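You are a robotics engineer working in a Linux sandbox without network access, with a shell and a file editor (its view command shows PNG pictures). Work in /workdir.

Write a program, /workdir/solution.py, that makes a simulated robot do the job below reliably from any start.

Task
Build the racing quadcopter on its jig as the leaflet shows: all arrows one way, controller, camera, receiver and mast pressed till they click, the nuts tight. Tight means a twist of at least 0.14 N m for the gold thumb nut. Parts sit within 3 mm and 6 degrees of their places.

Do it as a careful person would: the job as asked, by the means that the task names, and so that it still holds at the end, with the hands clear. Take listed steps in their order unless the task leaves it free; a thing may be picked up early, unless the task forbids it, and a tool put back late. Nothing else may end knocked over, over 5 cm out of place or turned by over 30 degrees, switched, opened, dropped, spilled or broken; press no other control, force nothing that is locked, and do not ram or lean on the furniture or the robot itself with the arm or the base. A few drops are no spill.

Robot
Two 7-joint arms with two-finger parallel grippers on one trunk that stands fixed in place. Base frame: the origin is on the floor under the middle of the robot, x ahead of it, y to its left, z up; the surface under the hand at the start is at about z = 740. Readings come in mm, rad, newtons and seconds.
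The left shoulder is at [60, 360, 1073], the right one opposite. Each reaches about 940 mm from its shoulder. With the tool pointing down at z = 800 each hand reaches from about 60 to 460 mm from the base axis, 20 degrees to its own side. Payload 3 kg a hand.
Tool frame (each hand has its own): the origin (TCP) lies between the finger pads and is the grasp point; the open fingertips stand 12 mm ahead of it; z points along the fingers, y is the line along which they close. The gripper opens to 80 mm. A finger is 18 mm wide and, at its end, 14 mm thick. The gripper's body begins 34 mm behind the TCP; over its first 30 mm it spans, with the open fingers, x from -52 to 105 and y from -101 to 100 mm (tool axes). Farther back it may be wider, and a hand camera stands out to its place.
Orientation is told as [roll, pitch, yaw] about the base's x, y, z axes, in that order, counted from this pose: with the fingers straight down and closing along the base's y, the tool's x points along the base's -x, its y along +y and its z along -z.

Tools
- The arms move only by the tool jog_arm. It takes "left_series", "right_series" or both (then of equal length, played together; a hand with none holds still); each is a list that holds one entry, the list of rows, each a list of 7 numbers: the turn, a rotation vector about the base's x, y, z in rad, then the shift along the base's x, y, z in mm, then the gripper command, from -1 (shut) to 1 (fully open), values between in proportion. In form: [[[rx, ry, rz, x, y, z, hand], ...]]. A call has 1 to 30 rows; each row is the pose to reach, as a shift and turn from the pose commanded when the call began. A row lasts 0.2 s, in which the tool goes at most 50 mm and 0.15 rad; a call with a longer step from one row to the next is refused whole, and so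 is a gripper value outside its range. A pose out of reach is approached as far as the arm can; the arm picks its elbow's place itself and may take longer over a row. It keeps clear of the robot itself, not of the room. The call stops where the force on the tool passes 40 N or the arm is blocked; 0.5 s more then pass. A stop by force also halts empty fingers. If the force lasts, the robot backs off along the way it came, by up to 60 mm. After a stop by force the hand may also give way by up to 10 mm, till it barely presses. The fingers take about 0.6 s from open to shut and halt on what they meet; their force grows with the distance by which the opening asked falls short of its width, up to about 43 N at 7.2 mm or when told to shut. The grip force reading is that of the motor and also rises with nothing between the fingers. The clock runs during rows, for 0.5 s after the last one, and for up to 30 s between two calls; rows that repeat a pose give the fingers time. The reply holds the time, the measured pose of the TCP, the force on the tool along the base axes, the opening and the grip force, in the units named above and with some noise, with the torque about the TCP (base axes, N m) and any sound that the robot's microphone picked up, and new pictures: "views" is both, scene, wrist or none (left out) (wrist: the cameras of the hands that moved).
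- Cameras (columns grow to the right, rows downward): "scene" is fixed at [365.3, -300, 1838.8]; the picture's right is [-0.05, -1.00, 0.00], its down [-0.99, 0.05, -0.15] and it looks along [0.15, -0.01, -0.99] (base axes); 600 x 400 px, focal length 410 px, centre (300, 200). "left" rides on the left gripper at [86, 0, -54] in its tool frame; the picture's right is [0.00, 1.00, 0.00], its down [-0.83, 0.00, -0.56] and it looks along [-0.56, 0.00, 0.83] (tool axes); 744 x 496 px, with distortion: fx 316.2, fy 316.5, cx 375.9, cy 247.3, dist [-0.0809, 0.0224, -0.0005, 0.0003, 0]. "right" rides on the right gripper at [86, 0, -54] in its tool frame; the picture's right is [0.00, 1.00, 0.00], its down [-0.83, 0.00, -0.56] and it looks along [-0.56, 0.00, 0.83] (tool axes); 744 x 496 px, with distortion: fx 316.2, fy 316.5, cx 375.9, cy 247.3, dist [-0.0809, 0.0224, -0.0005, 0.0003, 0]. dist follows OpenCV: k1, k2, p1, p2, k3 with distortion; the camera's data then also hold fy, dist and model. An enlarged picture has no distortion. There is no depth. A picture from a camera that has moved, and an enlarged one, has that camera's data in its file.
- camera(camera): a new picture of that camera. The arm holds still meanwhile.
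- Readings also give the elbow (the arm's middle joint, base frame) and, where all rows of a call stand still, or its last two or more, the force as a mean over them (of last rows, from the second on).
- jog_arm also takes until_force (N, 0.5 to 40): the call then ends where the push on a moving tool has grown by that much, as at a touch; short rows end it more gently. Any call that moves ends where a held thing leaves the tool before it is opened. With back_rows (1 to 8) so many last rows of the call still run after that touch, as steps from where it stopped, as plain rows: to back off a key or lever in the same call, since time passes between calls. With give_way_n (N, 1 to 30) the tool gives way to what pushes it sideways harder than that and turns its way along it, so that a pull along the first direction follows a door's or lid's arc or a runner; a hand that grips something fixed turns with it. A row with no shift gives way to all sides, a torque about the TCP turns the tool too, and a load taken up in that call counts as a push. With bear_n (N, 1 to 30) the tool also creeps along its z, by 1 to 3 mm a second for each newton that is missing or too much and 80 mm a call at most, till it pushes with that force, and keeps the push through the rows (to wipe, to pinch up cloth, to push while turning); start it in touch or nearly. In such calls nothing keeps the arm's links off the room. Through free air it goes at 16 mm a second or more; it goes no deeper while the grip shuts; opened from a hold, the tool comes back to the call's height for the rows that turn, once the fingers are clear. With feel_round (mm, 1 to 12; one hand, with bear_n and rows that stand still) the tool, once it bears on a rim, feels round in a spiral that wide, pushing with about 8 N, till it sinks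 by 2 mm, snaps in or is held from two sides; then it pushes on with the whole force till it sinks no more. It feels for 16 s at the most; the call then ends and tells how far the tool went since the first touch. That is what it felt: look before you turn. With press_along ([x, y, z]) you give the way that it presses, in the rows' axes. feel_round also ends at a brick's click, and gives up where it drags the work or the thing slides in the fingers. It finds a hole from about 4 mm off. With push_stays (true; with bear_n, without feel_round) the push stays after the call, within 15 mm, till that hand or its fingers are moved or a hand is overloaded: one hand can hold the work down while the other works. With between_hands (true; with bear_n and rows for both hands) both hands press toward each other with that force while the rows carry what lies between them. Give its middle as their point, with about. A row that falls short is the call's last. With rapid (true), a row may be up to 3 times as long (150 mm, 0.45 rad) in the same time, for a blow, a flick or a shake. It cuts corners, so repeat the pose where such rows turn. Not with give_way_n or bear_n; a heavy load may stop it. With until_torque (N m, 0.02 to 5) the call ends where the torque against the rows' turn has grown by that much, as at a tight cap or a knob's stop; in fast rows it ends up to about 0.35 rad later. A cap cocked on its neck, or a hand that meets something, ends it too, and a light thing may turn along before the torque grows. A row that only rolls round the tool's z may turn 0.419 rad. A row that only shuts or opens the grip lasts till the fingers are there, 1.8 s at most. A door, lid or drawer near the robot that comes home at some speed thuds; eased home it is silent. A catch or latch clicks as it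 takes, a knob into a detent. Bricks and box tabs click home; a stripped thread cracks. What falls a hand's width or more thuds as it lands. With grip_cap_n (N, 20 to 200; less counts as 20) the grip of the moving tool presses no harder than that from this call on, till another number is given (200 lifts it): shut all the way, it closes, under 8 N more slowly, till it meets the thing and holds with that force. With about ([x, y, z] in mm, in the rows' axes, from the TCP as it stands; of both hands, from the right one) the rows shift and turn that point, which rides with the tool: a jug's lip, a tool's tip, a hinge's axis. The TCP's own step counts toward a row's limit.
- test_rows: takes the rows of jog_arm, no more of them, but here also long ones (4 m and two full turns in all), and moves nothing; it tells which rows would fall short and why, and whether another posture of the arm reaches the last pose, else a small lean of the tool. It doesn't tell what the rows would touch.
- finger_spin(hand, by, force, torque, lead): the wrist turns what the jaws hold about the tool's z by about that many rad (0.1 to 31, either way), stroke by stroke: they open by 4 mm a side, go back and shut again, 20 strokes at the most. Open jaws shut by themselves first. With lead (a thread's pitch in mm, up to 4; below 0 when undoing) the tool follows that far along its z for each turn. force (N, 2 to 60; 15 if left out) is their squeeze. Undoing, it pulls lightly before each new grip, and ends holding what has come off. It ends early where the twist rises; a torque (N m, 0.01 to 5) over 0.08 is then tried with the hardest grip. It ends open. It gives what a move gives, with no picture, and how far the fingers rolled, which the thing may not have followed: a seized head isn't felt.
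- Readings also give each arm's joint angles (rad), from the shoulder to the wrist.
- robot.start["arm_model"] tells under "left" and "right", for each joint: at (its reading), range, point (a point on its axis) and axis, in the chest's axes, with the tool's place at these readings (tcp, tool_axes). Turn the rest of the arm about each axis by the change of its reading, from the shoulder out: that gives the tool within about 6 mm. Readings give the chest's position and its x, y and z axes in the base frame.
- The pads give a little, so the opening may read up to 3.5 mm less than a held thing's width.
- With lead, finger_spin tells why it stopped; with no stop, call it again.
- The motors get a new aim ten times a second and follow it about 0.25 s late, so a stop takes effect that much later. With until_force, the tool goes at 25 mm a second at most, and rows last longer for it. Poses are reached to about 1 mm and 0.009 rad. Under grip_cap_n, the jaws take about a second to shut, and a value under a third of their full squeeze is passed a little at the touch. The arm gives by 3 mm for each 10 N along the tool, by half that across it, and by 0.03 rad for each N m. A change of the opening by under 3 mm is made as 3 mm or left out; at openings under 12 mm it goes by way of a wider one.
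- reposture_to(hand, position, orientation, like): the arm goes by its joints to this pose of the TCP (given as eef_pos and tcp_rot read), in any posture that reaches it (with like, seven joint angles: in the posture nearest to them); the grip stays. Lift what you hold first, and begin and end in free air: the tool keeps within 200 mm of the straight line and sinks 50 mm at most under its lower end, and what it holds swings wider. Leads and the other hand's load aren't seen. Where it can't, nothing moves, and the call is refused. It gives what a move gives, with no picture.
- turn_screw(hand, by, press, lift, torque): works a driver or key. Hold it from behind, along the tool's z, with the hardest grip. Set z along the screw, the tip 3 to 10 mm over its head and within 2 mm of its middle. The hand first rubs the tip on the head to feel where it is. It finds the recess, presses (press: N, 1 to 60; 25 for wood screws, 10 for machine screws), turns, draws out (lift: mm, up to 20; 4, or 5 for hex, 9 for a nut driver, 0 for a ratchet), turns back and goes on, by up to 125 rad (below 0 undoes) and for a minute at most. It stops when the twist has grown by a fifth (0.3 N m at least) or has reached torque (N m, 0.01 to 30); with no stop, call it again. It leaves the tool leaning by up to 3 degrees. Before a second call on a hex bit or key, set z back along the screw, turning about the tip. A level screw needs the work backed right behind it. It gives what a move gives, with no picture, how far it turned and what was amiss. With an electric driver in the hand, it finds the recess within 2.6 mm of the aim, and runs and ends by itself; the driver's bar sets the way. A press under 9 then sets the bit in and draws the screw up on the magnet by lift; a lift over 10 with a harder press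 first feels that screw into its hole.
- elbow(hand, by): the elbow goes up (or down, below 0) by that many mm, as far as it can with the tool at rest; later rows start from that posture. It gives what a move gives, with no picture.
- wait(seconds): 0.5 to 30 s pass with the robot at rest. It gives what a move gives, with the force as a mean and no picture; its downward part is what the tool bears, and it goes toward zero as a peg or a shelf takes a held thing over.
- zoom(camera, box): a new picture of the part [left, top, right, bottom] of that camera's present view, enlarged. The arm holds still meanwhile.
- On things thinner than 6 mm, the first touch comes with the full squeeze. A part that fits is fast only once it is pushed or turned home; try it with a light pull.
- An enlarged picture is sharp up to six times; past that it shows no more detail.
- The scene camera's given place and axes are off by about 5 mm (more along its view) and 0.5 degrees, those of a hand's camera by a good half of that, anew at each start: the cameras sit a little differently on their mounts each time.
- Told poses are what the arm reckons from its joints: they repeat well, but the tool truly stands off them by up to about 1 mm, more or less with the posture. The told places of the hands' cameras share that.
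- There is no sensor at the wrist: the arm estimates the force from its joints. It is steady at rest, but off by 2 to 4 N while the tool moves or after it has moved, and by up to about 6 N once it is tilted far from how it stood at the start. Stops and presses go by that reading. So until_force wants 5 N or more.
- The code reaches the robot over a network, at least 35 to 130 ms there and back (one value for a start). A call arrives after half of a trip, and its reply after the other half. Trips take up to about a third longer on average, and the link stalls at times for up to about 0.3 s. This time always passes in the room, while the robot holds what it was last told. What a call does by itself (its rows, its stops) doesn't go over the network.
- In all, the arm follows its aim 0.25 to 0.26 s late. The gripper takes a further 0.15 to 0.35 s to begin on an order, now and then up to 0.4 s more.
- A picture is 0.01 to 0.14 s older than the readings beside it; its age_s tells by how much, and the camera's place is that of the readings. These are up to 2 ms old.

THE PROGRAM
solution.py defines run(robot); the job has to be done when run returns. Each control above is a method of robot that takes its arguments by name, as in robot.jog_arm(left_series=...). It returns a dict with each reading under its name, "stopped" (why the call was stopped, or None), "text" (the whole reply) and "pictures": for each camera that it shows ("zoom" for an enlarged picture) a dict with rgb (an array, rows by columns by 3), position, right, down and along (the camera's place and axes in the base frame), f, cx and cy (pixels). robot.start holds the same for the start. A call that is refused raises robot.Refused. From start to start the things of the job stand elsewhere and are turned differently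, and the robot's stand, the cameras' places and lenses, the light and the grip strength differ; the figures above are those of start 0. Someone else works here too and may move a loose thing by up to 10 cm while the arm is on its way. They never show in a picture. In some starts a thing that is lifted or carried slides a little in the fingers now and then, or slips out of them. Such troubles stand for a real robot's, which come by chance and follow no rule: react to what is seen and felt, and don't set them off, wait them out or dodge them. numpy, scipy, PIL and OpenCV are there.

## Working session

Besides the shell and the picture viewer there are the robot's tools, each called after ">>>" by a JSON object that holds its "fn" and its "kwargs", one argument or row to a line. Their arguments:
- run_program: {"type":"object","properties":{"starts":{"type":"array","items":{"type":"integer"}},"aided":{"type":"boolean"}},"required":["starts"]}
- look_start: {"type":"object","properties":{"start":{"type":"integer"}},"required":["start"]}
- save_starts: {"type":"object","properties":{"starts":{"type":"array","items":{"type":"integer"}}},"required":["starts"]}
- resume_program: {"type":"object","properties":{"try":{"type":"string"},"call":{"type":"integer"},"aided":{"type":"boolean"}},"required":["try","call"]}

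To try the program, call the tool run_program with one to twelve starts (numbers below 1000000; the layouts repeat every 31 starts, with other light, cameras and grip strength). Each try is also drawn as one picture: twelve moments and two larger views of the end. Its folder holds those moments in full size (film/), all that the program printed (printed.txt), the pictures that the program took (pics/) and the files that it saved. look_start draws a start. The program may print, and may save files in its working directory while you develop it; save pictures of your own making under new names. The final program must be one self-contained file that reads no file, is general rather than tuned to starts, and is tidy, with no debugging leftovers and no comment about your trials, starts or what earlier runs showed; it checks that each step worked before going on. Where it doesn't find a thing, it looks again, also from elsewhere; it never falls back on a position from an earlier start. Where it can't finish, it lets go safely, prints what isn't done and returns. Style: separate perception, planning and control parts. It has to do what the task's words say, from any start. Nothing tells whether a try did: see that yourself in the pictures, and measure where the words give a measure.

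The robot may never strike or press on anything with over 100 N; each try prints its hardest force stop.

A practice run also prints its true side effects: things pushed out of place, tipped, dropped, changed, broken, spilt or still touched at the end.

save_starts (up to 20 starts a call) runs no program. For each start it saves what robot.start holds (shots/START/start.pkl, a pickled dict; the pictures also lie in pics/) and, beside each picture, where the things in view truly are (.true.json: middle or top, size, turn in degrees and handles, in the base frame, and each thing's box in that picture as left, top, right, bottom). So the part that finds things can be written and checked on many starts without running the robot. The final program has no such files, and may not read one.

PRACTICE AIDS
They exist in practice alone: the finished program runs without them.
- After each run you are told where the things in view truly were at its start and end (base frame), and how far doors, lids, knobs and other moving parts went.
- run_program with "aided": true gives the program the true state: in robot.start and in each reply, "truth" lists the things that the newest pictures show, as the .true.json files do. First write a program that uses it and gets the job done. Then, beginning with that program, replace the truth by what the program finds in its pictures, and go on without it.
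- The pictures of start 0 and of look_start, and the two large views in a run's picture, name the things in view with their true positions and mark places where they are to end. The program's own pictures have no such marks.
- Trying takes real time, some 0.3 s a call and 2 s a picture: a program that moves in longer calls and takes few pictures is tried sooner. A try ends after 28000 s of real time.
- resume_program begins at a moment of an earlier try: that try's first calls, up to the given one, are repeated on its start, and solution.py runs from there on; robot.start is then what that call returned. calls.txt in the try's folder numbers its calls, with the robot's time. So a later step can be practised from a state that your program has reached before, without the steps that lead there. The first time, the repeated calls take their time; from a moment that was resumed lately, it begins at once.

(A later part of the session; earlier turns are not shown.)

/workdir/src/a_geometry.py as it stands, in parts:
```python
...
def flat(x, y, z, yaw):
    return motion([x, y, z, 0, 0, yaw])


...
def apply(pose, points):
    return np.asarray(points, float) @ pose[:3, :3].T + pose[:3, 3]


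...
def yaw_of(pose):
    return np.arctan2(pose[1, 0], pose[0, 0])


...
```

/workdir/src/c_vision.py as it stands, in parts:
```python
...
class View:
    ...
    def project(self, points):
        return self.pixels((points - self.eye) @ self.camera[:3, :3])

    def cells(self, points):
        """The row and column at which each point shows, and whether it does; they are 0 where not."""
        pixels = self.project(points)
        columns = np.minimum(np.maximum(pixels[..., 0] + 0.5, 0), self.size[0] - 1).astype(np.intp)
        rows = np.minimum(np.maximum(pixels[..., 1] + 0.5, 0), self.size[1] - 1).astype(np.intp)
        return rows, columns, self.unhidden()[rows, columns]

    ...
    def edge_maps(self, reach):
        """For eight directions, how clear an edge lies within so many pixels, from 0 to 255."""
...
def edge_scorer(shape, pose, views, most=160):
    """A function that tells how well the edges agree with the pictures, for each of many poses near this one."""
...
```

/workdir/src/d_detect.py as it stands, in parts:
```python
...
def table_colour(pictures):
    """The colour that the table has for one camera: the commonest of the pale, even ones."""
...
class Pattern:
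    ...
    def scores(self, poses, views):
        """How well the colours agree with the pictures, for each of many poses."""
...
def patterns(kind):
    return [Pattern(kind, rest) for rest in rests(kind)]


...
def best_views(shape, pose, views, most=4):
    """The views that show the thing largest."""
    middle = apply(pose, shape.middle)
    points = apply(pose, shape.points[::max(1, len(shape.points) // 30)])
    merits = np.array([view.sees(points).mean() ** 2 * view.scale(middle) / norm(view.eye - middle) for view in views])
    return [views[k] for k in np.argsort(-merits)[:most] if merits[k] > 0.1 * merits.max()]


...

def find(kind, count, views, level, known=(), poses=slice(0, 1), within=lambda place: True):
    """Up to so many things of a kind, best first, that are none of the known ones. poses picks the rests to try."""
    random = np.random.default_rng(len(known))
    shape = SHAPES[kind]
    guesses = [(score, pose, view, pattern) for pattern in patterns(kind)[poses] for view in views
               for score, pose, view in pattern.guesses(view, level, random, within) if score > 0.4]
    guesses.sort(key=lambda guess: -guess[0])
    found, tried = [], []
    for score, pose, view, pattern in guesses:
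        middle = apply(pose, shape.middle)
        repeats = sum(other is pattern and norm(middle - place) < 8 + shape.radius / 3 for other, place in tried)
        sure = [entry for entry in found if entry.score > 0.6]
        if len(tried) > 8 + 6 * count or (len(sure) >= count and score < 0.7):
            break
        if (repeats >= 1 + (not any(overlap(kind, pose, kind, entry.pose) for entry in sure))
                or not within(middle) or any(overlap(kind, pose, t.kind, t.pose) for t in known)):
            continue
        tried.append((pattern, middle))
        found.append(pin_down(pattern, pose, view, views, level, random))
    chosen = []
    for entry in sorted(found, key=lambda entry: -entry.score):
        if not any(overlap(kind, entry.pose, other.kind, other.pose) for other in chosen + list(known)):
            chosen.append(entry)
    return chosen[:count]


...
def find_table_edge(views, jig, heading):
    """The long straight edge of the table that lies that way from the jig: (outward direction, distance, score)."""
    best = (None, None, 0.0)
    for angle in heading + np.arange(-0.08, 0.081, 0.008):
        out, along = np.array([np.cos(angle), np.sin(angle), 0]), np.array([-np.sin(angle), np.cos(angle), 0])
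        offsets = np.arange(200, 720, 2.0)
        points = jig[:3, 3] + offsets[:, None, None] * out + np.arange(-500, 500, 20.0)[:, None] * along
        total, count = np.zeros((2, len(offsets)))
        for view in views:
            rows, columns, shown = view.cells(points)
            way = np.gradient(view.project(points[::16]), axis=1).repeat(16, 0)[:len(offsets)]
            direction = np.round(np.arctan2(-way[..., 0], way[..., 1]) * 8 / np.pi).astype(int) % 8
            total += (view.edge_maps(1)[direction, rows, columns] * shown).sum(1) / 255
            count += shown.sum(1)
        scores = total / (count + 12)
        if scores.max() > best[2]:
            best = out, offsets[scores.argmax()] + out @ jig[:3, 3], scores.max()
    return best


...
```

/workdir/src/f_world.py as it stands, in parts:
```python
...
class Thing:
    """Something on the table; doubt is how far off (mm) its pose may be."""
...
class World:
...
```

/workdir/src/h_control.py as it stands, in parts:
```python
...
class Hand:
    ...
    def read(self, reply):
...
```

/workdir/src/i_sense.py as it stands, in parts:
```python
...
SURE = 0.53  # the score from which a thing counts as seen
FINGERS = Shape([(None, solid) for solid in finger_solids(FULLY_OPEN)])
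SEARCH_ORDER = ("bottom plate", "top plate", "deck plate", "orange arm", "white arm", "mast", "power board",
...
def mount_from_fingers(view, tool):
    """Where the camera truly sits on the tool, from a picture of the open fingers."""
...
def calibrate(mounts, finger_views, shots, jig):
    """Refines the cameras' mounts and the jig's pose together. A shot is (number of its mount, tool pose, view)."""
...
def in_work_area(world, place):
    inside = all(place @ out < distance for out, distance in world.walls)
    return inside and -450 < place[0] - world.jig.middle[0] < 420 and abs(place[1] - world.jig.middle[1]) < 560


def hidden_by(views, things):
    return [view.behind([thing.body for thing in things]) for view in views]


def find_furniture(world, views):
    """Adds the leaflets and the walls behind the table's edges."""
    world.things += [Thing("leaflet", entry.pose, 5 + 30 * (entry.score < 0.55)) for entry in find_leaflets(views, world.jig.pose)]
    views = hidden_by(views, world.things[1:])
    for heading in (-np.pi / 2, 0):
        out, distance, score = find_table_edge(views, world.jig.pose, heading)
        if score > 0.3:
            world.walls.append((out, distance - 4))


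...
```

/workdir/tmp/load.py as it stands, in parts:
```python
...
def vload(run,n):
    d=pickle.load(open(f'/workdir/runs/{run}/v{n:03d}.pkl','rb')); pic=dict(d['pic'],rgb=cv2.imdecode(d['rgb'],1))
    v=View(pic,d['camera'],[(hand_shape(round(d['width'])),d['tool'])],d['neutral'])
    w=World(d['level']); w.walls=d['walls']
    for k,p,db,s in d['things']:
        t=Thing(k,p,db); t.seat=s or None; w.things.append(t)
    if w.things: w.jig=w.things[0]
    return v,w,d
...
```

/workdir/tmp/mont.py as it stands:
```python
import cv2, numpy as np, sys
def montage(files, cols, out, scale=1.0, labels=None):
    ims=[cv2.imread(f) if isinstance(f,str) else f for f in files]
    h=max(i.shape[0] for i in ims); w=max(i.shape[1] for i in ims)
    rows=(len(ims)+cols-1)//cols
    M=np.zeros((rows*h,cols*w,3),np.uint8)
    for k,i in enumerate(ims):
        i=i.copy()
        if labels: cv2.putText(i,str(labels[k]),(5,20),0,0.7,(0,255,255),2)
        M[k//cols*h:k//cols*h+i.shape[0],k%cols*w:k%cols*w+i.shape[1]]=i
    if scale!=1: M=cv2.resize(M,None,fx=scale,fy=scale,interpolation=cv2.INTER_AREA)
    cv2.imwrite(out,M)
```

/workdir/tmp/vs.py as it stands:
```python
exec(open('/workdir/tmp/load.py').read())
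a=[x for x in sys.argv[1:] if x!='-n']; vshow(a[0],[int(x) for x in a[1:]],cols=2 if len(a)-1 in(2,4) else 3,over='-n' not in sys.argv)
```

>>> {"fn": "run_program", "kwargs": {
  "starts": [36,41,42,43,44,45,46,47,48,49,50],
  "aided": true
}}

```text
start 36: the program ran to its end; ended at 62 s after 39 calls; force stops 0; side effects: none; picture: runs/016_start36/film.png
truly, at the start (base frame, mm): bottom plate middle [759.0, 110.0, 781.0], turned -87.0 degrees; orange motor arm middle [818.0, -416.0, 757.0], turned -11.0 degrees; orange motor arm middle [361.0, -232.0, 757.0], turned -104.0 degrees; white motor arm middle [598.0, -356.0, 757.0], turned -104.0 degrees; white motor arm middle [691.0, -322.0, 757.0], turned -115.0 degrees; grey deck plate middle [586.0, 39.0, 765.0], turned -59.0 degrees; blue power board middle [579.0, -479.0, 744.0], turned -176.0 degrees; purple standoff middle [566.0, 288.0, 755.0], turned 31.0 degrees; purple standoff middle [769.0, 224.0, 755.0], turned 170.0 degrees; purple standoff middle [411.0, 95.0, 755.0], turned -177.0 degrees; purple standoff middle [383.0, -72.0, 755.0], turned -3.0 degrees; top plate middle [511.0, -153.0, 750.0], turned 34.0 degrees; red flight controller middle [693.0, -446.0, 745.0], turned -56.0 degrees; yellow nose camera middle [459.0, -337.0, 749.0], turned -79.0 degrees; green tail receiver middle [428.0, -469.0, 748.0], turned 23.0 degrees; white compass mast middle [893.0, 301.0, 762.0], turned -37.0 degrees
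truly, at the end (base frame, mm): bottom plate middle [759.0, 110.0, 781.0], turned -87.0 degrees; orange motor arm middle [818.0, -416.0, 757.0], turned -11.0 degrees; orange motor arm middle [361.0, -232.0, 757.0], turned -104.0 degrees; white motor arm middle [598.0, -356.0, 757.0], turned -104.0 degrees; white motor arm middle [691.0, -322.0, 757.0], turned -115.0 degrees; grey deck plate middle [586.0, 39.0, 765.0], turned -59.0 degrees; blue power board middle [579.0, -479.0, 744.0], turned -176.0 degrees; purple standoff middle [566.0, 288.0, 755.0], turned 31.0 degrees; purple standoff middle [769.0, 224.0, 755.0], turned 170.0 degrees; purple standoff middle [411.0, 95.0, 755.0], turned -177.0 degrees; purple standoff middle [383.0, -72.0, 755.0], turned -3.0 degrees; top plate middle [511.0, -153.0, 750.0], turned 34.0 degrees; red flight controller middle [693.0, -446.0, 745.0], turned -56.0 degrees; yellow nose camera middle [459.0, -337.0, 749.0], turned -79.0 degrees; green tail receiver middle [428.0, -469.0, 748.0], turned 23.0 degrees; white compass mast middle [893.0, 301.0, 762.0], turned -37.0 degrees
edge-jig 414 tcp at touch [np.float64(329.0), 'he force on the to'] far [378] missing {}

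start 41: the program ran to its end; ended at 60 s after 40 calls; force stops 0; side effects: none; picture: runs/016_start41/film.png
truly, at the start (base frame, mm): bottom plate middle [457.0, 97.0, 779.0], turned -99.0 degrees; orange motor arm middle [708.0, -297.0, 757.0], turned -9.0 degrees; orange motor arm middle [528.0, -359.0, 757.0], turned -88.0 degrees; white motor arm middle [608.0, -340.0, 757.0], turned -90.0 degrees; white motor arm middle [421.0, -323.0, 757.0], turned -120.0 degrees; grey deck plate middle [430.0, -91.0, 751.0], turned 122.0 degrees; blue power board middle [785.0, -199.0, 744.0], turned 59.0 degrees; purple standoff middle [657.0, -41.0, 761.0], turned -111.0 degrees; purple standoff middle [726.0, 248.0, 749.0], turned 2.0 degrees; purple standoff middle [636.0, 243.0, 761.0], turned 8.0 degrees; purple standoff middle [616.0, -79.0, 761.0], turned 146.0 degrees; top plate middle [853.0, 219.0, 752.0], turned -111.0 degrees; red flight controller middle [772.0, -400.0, 745.0], turned 3.0 degrees; yellow nose camera middle [417.0, -217.0, 749.0], turned -120.0 degrees; green tail receiver middle [468.0, -434.0, 748.0], turned -172.0 degrees; white compass mast middle [428.0, 250.0, 762.0], turned 43.0 degrees
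truly, at the end (base frame, mm): bottom plate middle [457.0, 97.0, 779.0], turned -99.0 degrees; orange motor arm middle [708.0, -297.0, 757.0], turned -9.0 degrees; orange motor arm middle [528.0, -359.0, 757.0], turned -88.0 degrees; white motor arm middle [608.0, -340.0, 757.0], turned -90.0 degrees; white motor arm middle [421.0, -323.0, 757.0], turned -120.0 degrees; grey deck plate middle [430.0, -91.0, 751.0], turned 122.0 degrees; blue power board middle [785.0, -199.0, 744.0], turned 59.0 degrees; purple standoff middle [657.0, -41.0, 761.0], turned -111.0 degrees; purple standoff middle [726.0, 248.0, 749.0], turned 2.0 degrees; purple standoff middle [636.0, 243.0, 761.0], turned 8.0 degrees; purple standoff middle [616.0, -79.0, 761.0], turned 146.0 degrees; top plate middle [853.0, 219.0, 752.0], turned -111.0 degrees; red flight controller middle [772.0, -400.0, 745.0], turned 3.0 degrees; yellow nose camera middle [417.0, -217.0, 749.0], turned -120.0 degrees; green tail receiver middle [468.0, -434.0, 748.0], turned -172.0 degrees; white compass mast middle [428.0, 250.0, 762.0], turned 43.0 degrees
edge-jig 414 tcp at touch [np.float64(328.9), 'the force on the t'] far [378] missing {}

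start 42: the program ran to its end; ended at 58 s after 37 calls; force stops 0; side effects: none; picture: runs/016_start42/film.png
truly, at the start (base frame, mm): bottom plate middle [736.0, 104.0, 776.0], turned 149.0 degrees; orange motor arm middle [641.0, -455.0, 757.0], turned -90.0 degrees; orange motor arm middle [505.0, -461.0, 757.0], turned 86.0 degrees; white motor arm middle [566.0, -477.0, 757.0], turned -96.0 degrees; white motor arm middle [702.0, -482.0, 757.0], turned -100.0 degrees; grey deck plate middle [457.0, -164.0, 751.0], turned 49.0 degrees; blue power board middle [934.0, -501.0, 744.0], turned -161.0 degrees; purple standoff middle [588.0, -176.0, 761.0], turned 81.0 degrees; purple standoff middle [380.0, 172.0, 755.0], turned 61.0 degrees; purple standoff middle [431.0, 59.0, 755.0], turned -149.0 degrees; purple standoff middle [802.0, 191.0, 755.0], turned 105.0 degrees; top plate middle [508.0, 53.0, 756.0], turned 91.0 degrees; red flight controller middle [870.0, -581.0, 745.0], turned 120.0 degrees; yellow nose camera middle [482.0, -298.0, 749.0], turned 130.0 degrees; green tail receiver middle [366.0, -302.0, 748.0], turned 30.0 degrees; white compass mast middle [865.0, 66.0, 762.0], turned 1.0 degrees
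truly, at the end (base frame, mm): bottom plate middle [736.0, 104.0, 776.0], turned 149.0 degrees; orange motor arm middle [641.0, -455.0, 757.0], turned -90.0 degrees; orange motor arm middle [505.0, -461.0, 757.0], turned 86.0 degrees; white motor arm middle [566.0, -477.0, 757.0], turned -96.0 degrees; white motor arm middle [702.0, -482.0, 757.0], turned -100.0 degrees; grey deck plate middle [457.0, -164.0, 751.0], turned 49.0 degrees; blue power board middle [934.0, -501.0, 744.0], turned -161.0 degrees; purple standoff middle [588.0, -176.0, 761.0], turned 81.0 degrees; purple standoff middle [380.0, 172.0, 755.0], turned 61.0 degrees; purple standoff middle [431.0, 59.0, 755.0], turned -149.0 degrees; purple standoff middle [802.0, 191.0, 755.0], turned 105.0 degrees; top plate middle [508.0, 53.0, 756.0], turned 91.0 degrees; red flight controller middle [870.0, -581.0, 745.0], turned 120.0 degrees; yellow nose camera middle [482.0, -298.0, 749.0], turned 130.0 degrees; green tail receiver middle [366.0, -302.0, 748.0], turned 30.0 degrees; white compass mast middle [865.0, 66.0, 762.0], turned 1.0 degrees
edge-jig 414 tcp at touch [np.float64(329.4), 'the force on the t'] far [378] missing {'power board': 1, 'receiver': 1}

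start 43: the program ran to its end; ended at 62 s after 39 calls; force stops 0; side effects: none; picture: runs/016_start43/film.png
truly, at the start (base frame, mm): bottom plate middle [745.0, 18.0, 781.0], turned -90.0 degrees; orange motor arm middle [908.0, -539.0, 757.0], turned 114.0 degrees; orange motor arm middle [386.0, -333.0, 757.0], turned 46.0 degrees; white motor arm middle [499.0, -266.0, 757.0], turned 73.0 degrees; white motor arm middle [777.0, -293.0, 757.0], turned -92.0 degrees; grey deck plate middle [430.0, -16.0, 751.0], turned -58.0 degrees; blue power board middle [750.0, -513.0, 744.0], turned -62.0 degrees; purple standoff middle [416.0, 103.0, 755.0], turned -139.0 degrees; purple standoff middle [480.0, 113.0, 755.0], turned -175.0 degrees; purple standoff middle [836.0, 97.0, 755.0], turned -128.0 degrees; purple standoff middle [685.0, 195.0, 755.0], turned 134.0 degrees; top plate middle [616.0, -82.0, 757.0], turned -45.0 degrees; red flight controller middle [678.0, -411.0, 745.0], turned -154.0 degrees; yellow nose camera middle [613.0, -416.0, 749.0], turned 92.0 degrees; green tail receiver middle [421.0, -432.0, 748.0], turned -24.0 degrees; white compass mast middle [759.0, 177.0, 762.0], turned -137.0 degrees
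truly, at the end (base frame, mm): bottom plate middle [745.0, 18.0, 781.0], turned -90.0 degrees; orange motor arm middle [908.0, -539.0, 757.0], turned 114.0 degrees; orange motor arm middle [386.0, -333.0, 757.0], turned 46.0 degrees; white motor arm middle [499.0, -266.0, 757.0], turned 73.0 degrees; white motor arm middle [777.0, -293.0, 757.0], turned -92.0 degrees; grey deck plate middle [430.0, -16.0, 751.0], turned -58.0 degrees; blue power board middle [750.0, -513.0, 744.0], turned -62.0 degrees; purple standoff middle [416.0, 103.0, 755.0], turned -139.0 degrees; purple standoff middle [480.0, 113.0, 755.0], turned -175.0 degrees; purple standoff middle [836.0, 97.0, 755.0], turned -128.0 degrees; purple standoff middle [685.0, 195.0, 755.0], turned 134.0 degrees; top plate middle [616.0, -82.0, 757.0], turned -45.0 degrees; red flight controller middle [678.0, -411.0, 745.0], turned -154.0 degrees; yellow nose camera middle [613.0, -416.0, 749.0], turned 92.0 degrees; green tail receiver middle [421.0, -432.0, 748.0], turned -24.0 degrees; white compass mast middle [759.0, 177.0, 762.0], turned -137.0 degrees
edge-jig 414 tcp at touch [np.float64(329.6), 'the force on the t'] far [378] missing {}

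start 44: the program ran to its end; ended at 62 s after 38 calls; force stops 0; side effects: none; picture: runs/016_start44/film.png
truly, at the start (base frame, mm): bottom plate middle [740.0, 91.0, 781.0], turned -90.0 degrees; orange motor arm middle [512.0, -391.0, 757.0], turned 138.0 degrees; orange motor arm middle [507.0, -154.0, 757.0], turned 107.0 degrees; white motor arm middle [772.0, -130.0, 757.0], turned -84.0 degrees; white motor arm middle [645.0, -408.0, 757.0], turned 83.0 degrees; grey deck plate middle [607.0, 254.0, 760.0], turned -9.0 degrees; blue power board middle [772.0, -383.0, 744.0], turned -87.0 degrees; purple standoff middle [433.0, 31.0, 755.0], turned -71.0 degrees; purple standoff middle [418.0, -51.0, 755.0], turned -30.0 degrees; purple standoff middle [370.0, 237.0, 755.0], turned 97.0 degrees; purple standoff middle [869.0, 150.0, 755.0], turned 13.0 degrees; top plate middle [645.0, 91.0, 761.0], turned -90.0 degrees; red flight controller middle [915.0, -362.0, 745.0], turned 124.0 degrees; yellow nose camera middle [749.0, -480.0, 749.0], turned 177.0 degrees; green tail receiver middle [365.0, -430.0, 748.0], turned 147.0 degrees; white compass mast middle [812.0, 269.0, 762.0], turned -40.0 degrees
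truly, at the end (base frame, mm): bottom plate middle [740.0, 91.0, 781.0], turned -90.0 degrees; orange motor arm middle [512.0, -391.0, 757.0], turned 138.0 degrees; orange motor arm middle [507.0, -154.0, 757.0], turned 107.0 degrees; white motor arm middle [772.0, -130.0, 757.0], turned -84.0 degrees; white motor arm middle [645.0, -408.0, 757.0], turned 83.0 degrees; grey deck plate middle [607.0, 254.0, 760.0], turned -9.0 degrees; blue power board middle [772.0, -383.0, 744.0], turned -87.0 degrees; purple standoff middle [433.0, 31.0, 755.0], turned -71.0 degrees; purple standoff middle [418.0, -51.0, 755.0], turned -30.0 degrees; purple standoff middle [370.0, 237.0, 755.0], turned 97.0 degrees; purple standoff middle [869.0, 150.0, 755.0], turned 13.0 degrees; top plate middle [645.0, 91.0, 761.0], turned -90.0 degrees; red flight controller middle [915.0, -362.0, 745.0], turned 124.0 degrees; yellow nose camera middle [749.0, -480.0, 749.0], turned 177.0 degrees; green tail receiver middle [365.0, -430.0, 748.0], turned 147.0 degrees; white compass mast middle [812.0, 269.0, 762.0], turned -40.0 degrees
edge-jig 414 tcp at touch [np.float64(329.6), 'the force on the t'] far [378] missing {}

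start 45: the program ran to its end; ended at 59 s after 38 calls; force stops 0; side effects: none; picture: runs/016_start45/film.png
truly, at the start (base frame, mm): bottom plate middle [724.0, 126.0, 781.0], turned 163.0 degrees; orange motor arm middle [808.0, -460.0, 757.0], turned -27.0 degrees; orange motor arm middle [352.0, -346.0, 757.0], turned 45.0 degrees; white motor arm middle [616.0, -373.0, 757.0], turned -103.0 degrees; white motor arm middle [894.0, -368.0, 757.0], turned -3.0 degrees; grey deck plate middle [580.0, 126.0, 766.0], turned -93.0 degrees; blue power board middle [718.0, -313.0, 744.0], turned 98.0 degrees; purple standoff middle [395.0, 78.0, 755.0], turned -97.0 degrees; purple standoff middle [473.0, 112.0, 755.0], turned -155.0 degrees; purple standoff middle [754.0, 280.0, 755.0], turned 10.0 degrees; purple standoff middle [411.0, 281.0, 755.0], turned -35.0 degrees; top plate middle [518.0, -63.0, 751.0], turned 152.0 degrees; red flight controller middle [469.0, -190.0, 745.0], turned 174.0 degrees; yellow nose camera middle [522.0, -296.0, 749.0], turned -73.0 degrees; green tail receiver middle [684.0, -483.0, 748.0], turned 160.0 degrees; white compass mast middle [863.0, 169.0, 762.0], turned 107.0 degrees
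truly, at the end (base frame, mm): bottom plate middle [724.0, 126.0, 781.0], turned 163.0 degrees; orange motor arm middle [808.0, -460.0, 757.0], turned -27.0 degrees; orange motor arm middle [352.0, -346.0, 757.0], turned 45.0 degrees; white motor arm middle [616.0, -373.0, 757.0], turned -103.0 degrees; white motor arm middle [894.0, -368.0, 757.0], turned -3.0 degrees; grey deck plate middle [580.0, 126.0, 766.0], turned -93.0 degrees; blue power board middle [718.0, -313.0, 744.0], turned 98.0 degrees; purple standoff middle [395.0, 78.0, 755.0], turned -97.0 degrees; purple standoff middle [473.0, 112.0, 755.0], turned -155.0 degrees; purple standoff middle [754.0, 280.0, 755.0], turned 10.0 degrees; purple standoff middle [411.0, 281.0, 755.0], turned -35.0 degrees; top plate middle [518.0, -63.0, 751.0], turned 152.0 degrees; red flight controller middle [469.0, -190.0, 745.0], turned 174.0 degrees; yellow nose camera middle [522.0, -296.0, 749.0], turned -73.0 degrees; green tail receiver middle [684.0, -483.0, 748.0], turned 160.0 degrees; white compass mast middle [863.0, 169.0, 762.0], turned 107.0 degrees
edge-jig 414 tcp at touch [np.float64(329.4), 'he force on the to'] far [378] missing {}

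start 46: the program ran to its end; ended at 60 s after 38 calls; force stops 0; side effects: none; picture: runs/016_start46/film.png
truly, at the start (base frame, mm): bottom plate middle [745.0, 118.0, 781.0], turned -90.0 degrees; orange motor arm middle [458.0, -200.0, 757.0], turned 134.0 degrees; orange motor arm middle [505.0, -342.0, 757.0], turned -59.0 degrees; white motor arm middle [585.0, -350.0, 757.0], turned -90.0 degrees; white motor arm middle [692.0, -350.0, 757.0], turned -92.0 degrees; grey deck plate middle [510.0, 66.0, 761.0], turned 103.0 degrees; blue power board middle [756.0, -450.0, 744.0], turned 101.0 degrees; purple standoff middle [738.0, 243.0, 755.0], turned -144.0 degrees; purple standoff middle [582.0, 27.0, 755.0], turned -102.0 degrees; purple standoff middle [512.0, -94.0, 755.0], turned 89.0 degrees; purple standoff middle [790.0, -25.0, 755.0], turned 138.0 degrees; top plate middle [860.0, 186.0, 746.0], turned 73.0 degrees; red flight controller middle [644.0, -479.0, 745.0], turned -103.0 degrees; yellow nose camera middle [406.0, -458.0, 749.0], turned 70.0 degrees; green tail receiver middle [722.0, -508.0, 748.0], turned 3.0 degrees; white compass mast middle [746.0, 289.0, 762.0], turned -91.0 degrees
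truly, at the end (base frame, mm): bottom plate middle [745.0, 118.0, 781.0], turned -90.0 degrees; orange motor arm middle [458.0, -200.0, 757.0], turned 134.0 degrees; orange motor arm middle [505.0, -342.0, 757.0], turned -59.0 degrees; white motor arm middle [585.0, -350.0, 757.0], turned -90.0 degrees; white motor arm middle [692.0, -350.0, 757.0], turned -92.0 degrees; grey deck plate middle [510.0, 66.0, 761.0], turned 103.0 degrees; blue power board middle [756.0, -450.0, 744.0], turned 101.0 degrees; purple standoff middle [738.0, 243.0, 755.0], turned -144.0 degrees; purple standoff middle [582.0, 27.0, 755.0], turned -102.0 degrees; purple standoff middle [512.0, -94.0, 755.0], turned 89.0 degrees; purple standoff middle [790.0, -25.0, 755.0], turned 138.0 degrees; top plate middle [860.0, 186.0, 746.0], turned 73.0 degrees; red flight controller middle [644.0, -479.0, 745.0], turned -103.0 degrees; green tail receiver middle [722.0, -508.0, 748.0], turned 3.0 degrees; white compass mast middle [746.0, 289.0, 762.0], turned -91.0 degrees; gold thumb nut middle [820.0, -493.0, 746.0], turned -51.0 degrees
edge-jig 414 tcp at touch [np.float64(329.3), 'he force on the to'] far [378] missing {}

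start 47: the program ran to its end; ended at 60 s after 38 calls; force stops 0; side effects: none; picture: runs/016_start47/film.png
truly, at the start (base frame, mm): bottom plate middle [742.0, 104.0, 781.0], turned -89.0 degrees; orange motor arm middle [450.0, -76.0, 757.0], turned 96.0 degrees; orange motor arm middle [591.0, -356.0, 757.0], turned 69.0 degrees; white motor arm middle [361.0, -312.0, 757.0], turned 118.0 degrees; white motor arm middle [758.0, -330.0, 757.0], turned -97.0 degrees; grey deck plate middle [459.0, -195.0, 751.0], turned 175.0 degrees; blue power board middle [845.0, -393.0, 744.0], turned -5.0 degrees; purple standoff middle [463.0, 161.0, 755.0], turned -88.0 degrees; purple standoff middle [664.0, 2.0, 761.0], turned -54.0 degrees; purple standoff middle [528.0, -39.0, 746.0], turned 89.0 degrees; purple standoff middle [725.0, -2.0, 761.0], turned 155.0 degrees; top plate middle [571.0, 103.0, 761.0], turned 90.0 degrees; red flight controller middle [695.0, -427.0, 745.0], turned -84.0 degrees; yellow nose camera middle [775.0, -500.0, 749.0], turned 142.0 degrees; green tail receiver middle [491.0, -476.0, 748.0], turned -18.0 degrees; white compass mast middle [771.0, 266.0, 762.0], turned -179.0 degrees
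truly, at the end (base frame, mm): bottom plate middle [742.0, 104.0, 781.0], turned -89.0 degrees; orange motor arm middle [450.0, -76.0, 757.0], turned 96.0 degrees; orange motor arm middle [591.0, -356.0, 757.0], turned 69.0 degrees; white motor arm middle [361.0, -312.0, 757.0], turned 118.0 degrees; white motor arm middle [758.0, -330.0, 757.0], turned -97.0 degrees; grey deck plate middle [459.0, -195.0, 751.0], turned 175.0 degrees; blue power board middle [845.0, -393.0, 744.0], turned -5.0 degrees; purple standoff middle [463.0, 161.0, 755.0], turned -88.0 degrees; purple standoff middle [664.0, 2.0, 761.0], turned -54.0 degrees; purple standoff middle [528.0, -39.0, 746.0], turned 89.0 degrees; purple standoff middle [725.0, -2.0, 761.0], turned 155.0 degrees; top plate middle [571.0, 103.0, 761.0], turned 90.0 degrees; red flight controller middle [695.0, -427.0, 745.0], turned -84.0 degrees; yellow nose camera middle [775.0, -500.0, 749.0], turned 142.0 degrees; white compass mast middle [771.0, 266.0, 762.0], turned -179.0 degrees; gold thumb nut middle [798.0, -234.0, 746.0], turned 75.0 degrees
edge-jig 414 tcp at touch [np.float64(329.1), 'he force on the to'] far [378] missing {}

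start 48: the program ran to its end; ended at 56 s after 38 calls; force stops 0; side effects: none; picture: runs/016_start48/film.png
truly, at the start (base frame, mm): bottom plate middle [527.0, -118.0, 771.0], turned -128.0 degrees; orange motor arm middle [648.0, -340.0, 757.0], turned -93.0 degrees; orange motor arm middle [473.0, -383.0, 757.0], turned -168.0 degrees; white motor arm middle [693.0, -484.0, 757.0], turned -5.0 degrees; white motor arm middle [747.0, -375.0, 757.0], turned 144.0 degrees; grey deck plate middle [442.0, 115.0, 751.0], turned -105.0 degrees; blue power board middle [865.0, -451.0, 744.0], turned -89.0 degrees; purple standoff middle [609.0, 186.0, 755.0], turned 17.0 degrees; purple standoff middle [354.0, 110.0, 755.0], turned 96.0 degrees; purple standoff middle [342.0, 186.0, 755.0], turned 133.0 degrees; purple standoff middle [622.0, 284.0, 755.0], turned -66.0 degrees; top plate middle [715.0, 71.0, 759.0], turned 6.0 degrees; red flight controller middle [545.0, -460.0, 745.0], turned -53.0 degrees; yellow nose camera middle [341.0, -202.0, 749.0], turned -129.0 degrees; green tail receiver middle [520.0, -521.0, 748.0], turned -177.0 degrees; white compass mast middle [874.0, 224.0, 762.0], turned 69.0 degrees
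truly, at the end (base frame, mm): bottom plate middle [527.0, -118.0, 771.0], turned -128.0 degrees; orange motor arm middle [648.0, -340.0, 757.0], turned -93.0 degrees; orange motor arm middle [473.0, -383.0, 757.0], turned -168.0 degrees; white motor arm middle [693.0, -484.0, 757.0], turned -5.0 degrees; white motor arm middle [747.0, -375.0, 757.0], turned 144.0 degrees; grey deck plate middle [442.0, 115.0, 751.0], turned -105.0 degrees; blue power board middle [865.0, -451.0, 744.0], turned -89.0 degrees; purple standoff middle [609.0, 186.0, 755.0], turned 17.0 degrees; purple standoff middle [354.0, 110.0, 755.0], turned 96.0 degrees; purple standoff middle [342.0, 186.0, 755.0], turned 133.0 degrees; purple standoff middle [622.0, 284.0, 755.0], turned -66.0 degrees; top plate middle [715.0, 71.0, 759.0], turned 6.0 degrees; red flight controller middle [545.0, -460.0, 745.0], turned -53.0 degrees; yellow nose camera middle [341.0, -202.0, 749.0], turned -129.0 degrees; green tail receiver middle [520.0, -521.0, 748.0], turned -177.0 degrees; white compass mast middle [874.0, 224.0, 762.0], turned 69.0 degrees
edge-jig 414 tcp at touch [np.float64(329.3), 'the force on the t'] far [378] missing {}

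start 49: the program ran to its end; ended at 58 s after 38 calls; force stops 0; side effects: none; picture: runs/016_start49/film.png
truly, at the start (base frame, mm): bottom plate middle [798.0, 144.0, 769.0], turned 117.0 degrees; orange motor arm middle [469.0, -285.0, 757.0], turned 111.0 degrees; orange motor arm middle [340.0, -446.0, 757.0], turned 37.0 degrees; white motor arm middle [454.0, -147.0, 757.0], turned -144.0 degrees; white motor arm middle [651.0, -415.0, 757.0], turned 89.0 degrees; grey deck plate middle [511.0, 20.0, 762.0], turned -88.0 degrees; blue power board middle [758.0, -355.0, 744.0], turned 46.0 degrees; purple standoff middle [610.0, 253.0, 755.0], turned -82.0 degrees; purple standoff middle [450.0, 97.0, 755.0], turned -105.0 degrees; purple standoff middle [659.0, -85.0, 761.0], turned -48.0 degrees; purple standoff middle [403.0, 144.0, 755.0], turned 41.0 degrees; top plate middle [650.0, 67.0, 761.0], turned -90.0 degrees; red flight controller middle [876.0, -461.0, 745.0], turned -139.0 degrees; yellow nose camera middle [583.0, -518.0, 749.0], turned 166.0 degrees; green tail receiver middle [729.0, -484.0, 748.0], turned 10.0 degrees; white compass mast middle [692.0, 232.0, 762.0], turned 96.0 degrees
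truly, at the end (base frame, mm): bottom plate middle [798.0, 144.0, 769.0], turned 117.0 degrees; orange motor arm middle [469.0, -285.0, 757.0], turned 111.0 degrees; orange motor arm middle [340.0, -446.0, 757.0], turned 37.0 degrees; white motor arm middle [454.0, -147.0, 757.0], turned -144.0 degrees; white motor arm middle [651.0, -415.0, 757.0], turned 89.0 degrees; grey deck plate middle [511.0, 20.0, 762.0], turned -88.0 degrees; blue power board middle [758.0, -355.0, 744.0], turned 46.0 degrees; purple standoff middle [610.0, 253.0, 755.0], turned -82.0 degrees; purple standoff middle [450.0, 97.0, 755.0], turned -105.0 degrees; purple standoff middle [659.0, -85.0, 761.0], turned -48.0 degrees; purple standoff middle [403.0, 144.0, 755.0], turned 41.0 degrees; top plate middle [650.0, 67.0, 761.0], turned -90.0 degrees; red flight controller middle [876.0, -461.0, 745.0], turned -139.0 degrees; yellow nose camera middle [583.0, -518.0, 749.0], turned 166.0 degrees; green tail receiver middle [729.0, -484.0, 748.0], turned 10.0 degrees; white compass mast middle [692.0, 232.0, 762.0], turned 96.0 degrees
edge-jig 414 tcp at touch [np.float64(328.7), 'he force on the to'] far [380] missing {}

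start 50: the program ran to its end; ended at 59 s after 37 calls; force stops 0; side effects: none; picture: runs/016_start50/film.png
truly, at the start (base frame, mm): bottom plate middle [765.0, 60.0, 781.0], turned 101.0 degrees; orange motor arm middle [645.0, -394.0, 757.0], turned -86.0 degrees; orange motor arm middle [468.0, -281.0, 757.0], turned 79.0 degrees; white motor arm middle [558.0, -401.0, 757.0], turned -92.0 degrees; white motor arm middle [718.0, -389.0, 757.0], turned -101.0 degrees; grey deck plate middle [505.0, -109.0, 755.0], turned 143.0 degrees; blue power board middle [660.0, -526.0, 744.0], turned 94.0 degrees; purple standoff middle [700.0, 240.0, 755.0], turned 137.0 degrees; purple standoff middle [445.0, 174.0, 755.0], turned -2.0 degrees; purple standoff middle [687.0, -22.0, 755.0], turned -85.0 degrees; purple standoff middle [798.0, -72.0, 755.0], turned 34.0 degrees; top plate middle [588.0, 61.0, 761.0], turned -65.0 degrees; red flight controller middle [827.0, -530.0, 745.0], turned 52.0 degrees; yellow nose camera middle [852.0, -437.0, 749.0], turned 97.0 degrees; green tail receiver middle [576.0, -514.0, 748.0], turned 7.0 degrees; white compass mast middle [916.0, 181.0, 762.0], turned -112.0 degrees
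truly, at the end (base frame, mm): bottom plate middle [765.0, 60.0, 781.0], turned 101.0 degrees; orange motor arm middle [645.0, -394.0, 757.0], turned -86.0 degrees; orange motor arm middle [468.0, -281.0, 757.0], turned 79.0 degrees; white motor arm middle [558.0, -401.0, 757.0], turned -92.0 degrees; white motor arm middle [718.0, -389.0, 757.0], turned -101.0 degrees; grey deck plate middle [505.0, -109.0, 755.0], turned 143.0 degrees; blue power board middle [660.0, -526.0, 744.0], turned 94.0 degrees; purple standoff middle [700.0, 240.0, 755.0], turned 137.0 degrees; purple standoff middle [445.0, 174.0, 755.0], turned -2.0 degrees; purple standoff middle [687.0, -22.0, 755.0], turned -85.0 degrees; purple standoff middle [798.0, -72.0, 755.0], turned 34.0 degrees; top plate middle [588.0, 61.0, 761.0], turned -65.0 degrees; red flight controller middle [827.0, -530.0, 745.0], turned 52.0 degrees; yellow nose camera middle [852.0, -437.0, 749.0], turned 97.0 degrees; green tail receiver middle [576.0, -514.0, 748.0], turned 7.0 degrees; white compass mast middle [916.0, 181.0, 762.0], turned -112.0 degrees
edge-jig 422 tcp at touch [np.float64(329.9), 'the force on the t'] far [395] missing {}
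```

```bash
cd /workdir && for s in 36 41 42 43 44 45 46 47 48 49 50; do cp runs/016_start$s/world.pkl worlds/$((s%31)).pkl; done; tail -22 runs/016_start41/log.txt | cut -c1-900 | grep -v "^left_\|^right_\|^chest"; grep -E "power board|receiver" runs/016_start42/log.txt | cut -c1-100; python3 tmp/vs.py 016_start42 6 7 8 9
```

```text
  38.5 found rack [592.  98.] -1 0.68
  38.5 found peg strip [651. 248.] 155 0.76
  38.5 found orange arm [ 707. -298.  756.] 0.77 0
  38.5 found orange arm [ 528. -359.  756.] 0.74 0
  38.5 found white arm [ 607. -341.  756.] 0.81 0
  38.5 found white arm [ 420. -323.  756.] 0.8 0
  38.5 found mast [427. 249. 761.] 0.62 0
  38.5 found power board [ 784. -200.  743.] 0.8 0
  38.5 found controller [ 771. -400.  744.] 0.77 0
  38.5 found receiver [ 468. -435.  747.] 0.78 0
  38.5 found camera [ 416. -218.  749.] 0.76 90
  38.5 found standoff [635. 242. 760.] 0.74 1
  38.5 found standoff [726. 247. 745.] 0.72 90
  38.5 found standoff [615. -80. 760.] 0.69 0
  38.5 found standoff [657. -42. 760.] 0.65 0
  38.5 found nut [ 513. -198.  745.] 0.88 0
  38.5 found nut [ 789. -464.  745.] 0.85 0
  38.5 found nut [ 739. -458.  745.] 0.84 0
  38.5 found nut [906. 267. 745.] 0.78 0
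  38.5 missing Counter() [('jig', array([ 649., -121.,  751.])), ('leaflet', array([911., 589., 872.])), ('leaflet', array([ 912., -121.,  872.])), ('rack', array([592.,  98., 746.])), ('peg strip', array([651., 248., 747.]))] [(array([ 0., -1.,  0.]), np.float64(530.604538344786)), (array([ 1., -0.,  0.]), np.float64(1027.1547312430707))]
  59.9 right hand would fall short: row 25, 26, 27, 28, 29, 30 (row 25: the arm is stretched; short by 5.0 mm and 0.0 rad; no clear posture reaches the last pose from here)
  59.9 [631, 635, 639, 643, 647, 651, 654, 658, 662, 666, 670, 673, 677, 681, 685, 689, 693, 697, 700, 704, 708, 712, 716, 719, None, None, None, None, None, None]
  34.4 found power board [ 928. -499.  744.] 0.45 0
  34.4 found receiver [ 372. -309.  747.] 0.48 9
  34.4 missing Counter({'power board': 1, 'receiver': 1}) [('jig', array([ 649., -220.,  752.])), ('
```

View /workdir/tmp/o.png

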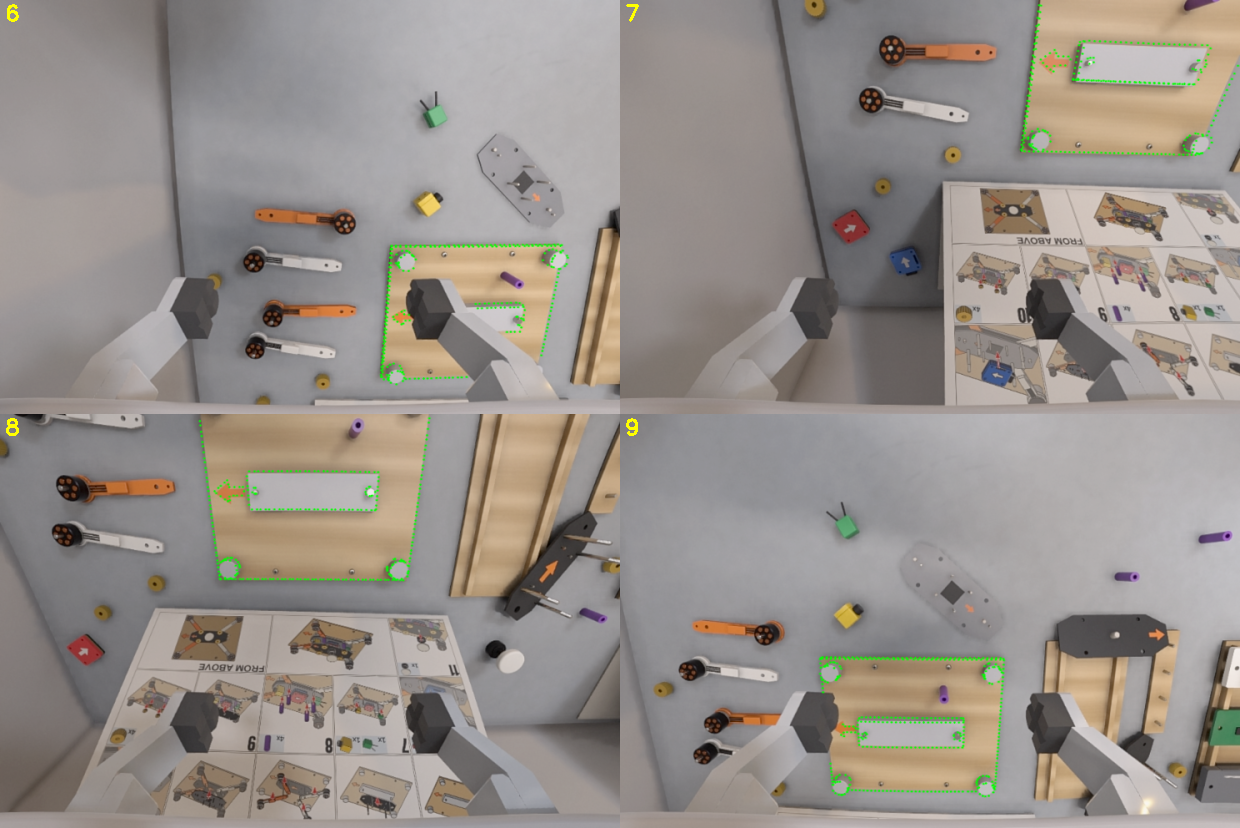

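```bash
cd /workdir
cat > tmp/sv2.py <<'EOF'
exec(open('/workdir/tmp/load.py').read())
def survey_views(run):
    """views of a run's survey, with the calibrated mounts unknown -> recalibrate"""
    vs=[vload(run,n) for n in range(1,len(glob.glob(f'/workdir/runs/{run}/v*.pkl'))+1)]
    W=pickle.load(open(f'/workdir/runs/{run}/world.pkl','rb'))
    out=[];shots=[];fv=[];mounts=[];neut=[]
    for k,side in enumerate(('left','right')):
        own=[(v,d) for v,w,d in vs if d['side']==side and d['things'] and d['t']<45]
        f=[i for i,(v,d) in enumerate(own) if not v.lens[0]][0]
        g,_=mount_from_fingers(own[f][0],own[f][1]['tool']); fv.append(g); mounts.append(g.camera)
        shots+=[(k,d['tool'],v) for v,d in own[:f]]; neut.append(table_colour([v.rgb for v,d in own[:f]]))
    for k,T,v in shots: v.camera=T@mounts[k]; v.neutral=neut[k]
    mounts,pose,sc=calibrate(mounts,fv,shots,W['things'][0][1])
    for k,T,v in shots: v.camera=T@mounts[k]; v.mask=None
    w=World(pose[2,3]); w.jig=Thing('jig',flat(*pose[:3,3],yaw_of(pose)),.3); w.things=[w.jig]
    return [v for _,_,v in shots],w,W
EOF
cat > tmp/t1.py <<'EOF'
exec(open('/workdir/tmp/sv2.py').read())
for run in ('016_start50','016_start42','012_start34','016_start41'):
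    views,w,W=survey_views(run); jig=w.jig.pose
    w.things+=[Thing(*t) for t in W['things'] if t[0]=='leaflet']; views=hidden_by(views,w.things[1:])
    for heading,offs in ((-np.pi/2,np.arange(404,440,2.)),(0,np.arange(368,404,2.))):
        angle=heading; out, along = np.array([np.cos(angle), np.sin(angle), 0]), np.array([-np.sin(angle), np.cos(angle), 0])
        points = jig[:3, 3] + offs[:, None, None] * out + np.arange(-500, 500, 20.0)[:, None] * along
        total,count=np.zeros((2,len(offs)))
        for view in views:
            rows, columns, shown = view.cells(points); way = np.gradient(view.project(points), axis=1)
            direction = np.round(np.arctan2(-way[..., 0], way[..., 1]) * 8 / np.pi).astype(int) % 8
            total += (view.edge_maps(1)[direction, rows, columns] * shown).sum(1) / 255; count += shown.sum(1)
        print(run,offs[0],(100*total/(count+12)).astype(int))
EOF
python3 tmp/t1.py
```

```text
016_start50 404.0 [ 6  5 10 23 46 51 45 40 50 54 46 28 27 28 23 16  9  5]
016_start50 368.0 [22 22 22 21 22 29 36 40 38 33 24 23 27 33 38 39 38 36]
016_start42 404.0 [ 6  3  5 20 55 64 51 32 41 49 45 34 32 33 30 21 11  6]
016_start42 368.0 [23 22 20 20 25 35 45 49 48 42 32 27 28 32 35 37 37 35]
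012_start34 404.0 [ 8  8 11 25 47 48 43 44 55 57 44 24 24 27 24 16 11  9]
012_start34 368.0 [24 24 24 23 25 31 38 40 38 32 25 23 28 32 34 36 36 37]
016_start41 404.0 [ 6  5  9 23 50 56 48 42 53 55 41 24 24 25 21 14  8  5]
016_start41 368.0 [22 20 20 23 32 40 45 45 41 31 22 21 26 32 36 38 37 37]
```

```bash
cd /workdir && python3 - <<'EOF'
def sub(f,a,b,c=1):
    s=open(f).read(); assert a in s,(f,a); open(f,'w').write(s.replace(a,b,c))
sub('src/d_detect.py','''            best = out, offsets[scores.argmax()] + out @ jig[:3, 3], scores.max()''','''            nearest = np.argmax(scores > 0.7 * scores.max())  # the edge's underside shows as a second line beyond it
            best = out, offsets[nearest + scores[nearest:nearest + 3].argmax()] + out @ jig[:3, 3], scores.max()''')
sub('src/i_sense.py','world.walls.append((out, distance - 4))','world.walls.append((out, distance + WALL_GAP))')
sub('src/i_sense.py','FINGERS = Shape','WALL_GAP = 19.0  # between the table and the walls\nFINGERS = Shape')
sub('src/d_detect.py','''def find(kind, count, views, level, known=(), poses=slice(0, 1), within=lambda place: True):
    """Up to so many things of a kind, best first, that are none of the known ones. poses picks the rests to try."""
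    random = np.random.default_rng(len(known))
''','''def find(kind, count, views, level, known, poses, within, random):
    """Up to so many things of a kind, best first, that are none of the known ones. poses picks the rests to try."""
''')
EOF
cat > tmp/t1.py <<'EOF'
exec(open('/workdir/tmp/sv2.py').read())
views,w,W=survey_views('016_start42')
w.things+=[Thing(*t) for t in W['things'] if t[0]=='leaflet']; views=hidden_by(views,w.things[1:])
for kind in ('receiver','power board'):
    for seed in range(6):
        e=find(kind,1,views,w.level,w.things,slice(0,1),lambda p:in_work_area(w,p),np.random.default_rng(seed))[0]
        P=patterns(kind)[0]; bv=best_views(P.shape,e.pose,views)
        print(kind,apply(e.pose,SHAPES[kind].middle),round(yaw_of(e.pose)/DEG),round(e.score,2),P.scores(e.pose[None],bv),edge_scorer(P.shape,e.pose,bv,220)(e.pose[None],.5),len(bv))
EOF
python3 tmp/t1.py
```

```text
receiver [ 365.91 -302.28  747.55] 31 0.82 [0.97] [0.72] 2
receiver [ 371.79 -308.74  747.38] 70 0.47 [0.85] [0.31] 2
receiver [ 365.91 -302.27  747.55] 31 0.83 [0.97] [0.72] 2
receiver [ 365.91 -302.26  747.55] 31 0.82 [0.97] [0.72] 2
receiver [ 365.9  -302.29  747.56] 31 0.82 [0.97] [0.72] 2
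receiver [ 365.91 -302.28  747.56] 31 0.82 [0.97] [0.72] 2
power board [ 933.82 -501.8   743.51] -161 0.5 [0.61] [0.67] 1
power board [ 928.28 -499.08  743.52] -72 0.45 [0.62] [0.53] 1
power board [ 928.28 -499.07  743.52] -72 0.45 [0.62] [0.53] 1
power board [ 928.28 -499.1   743.52] -72 0.45 [0.62] [0.53] 1
power board [ 928.28 -499.1   743.52] -72 0.45 [0.62] [0.53] 1
power board [ 933.82 -501.8   743.51] -161 0.5 [0.61] [0.67] 1
```

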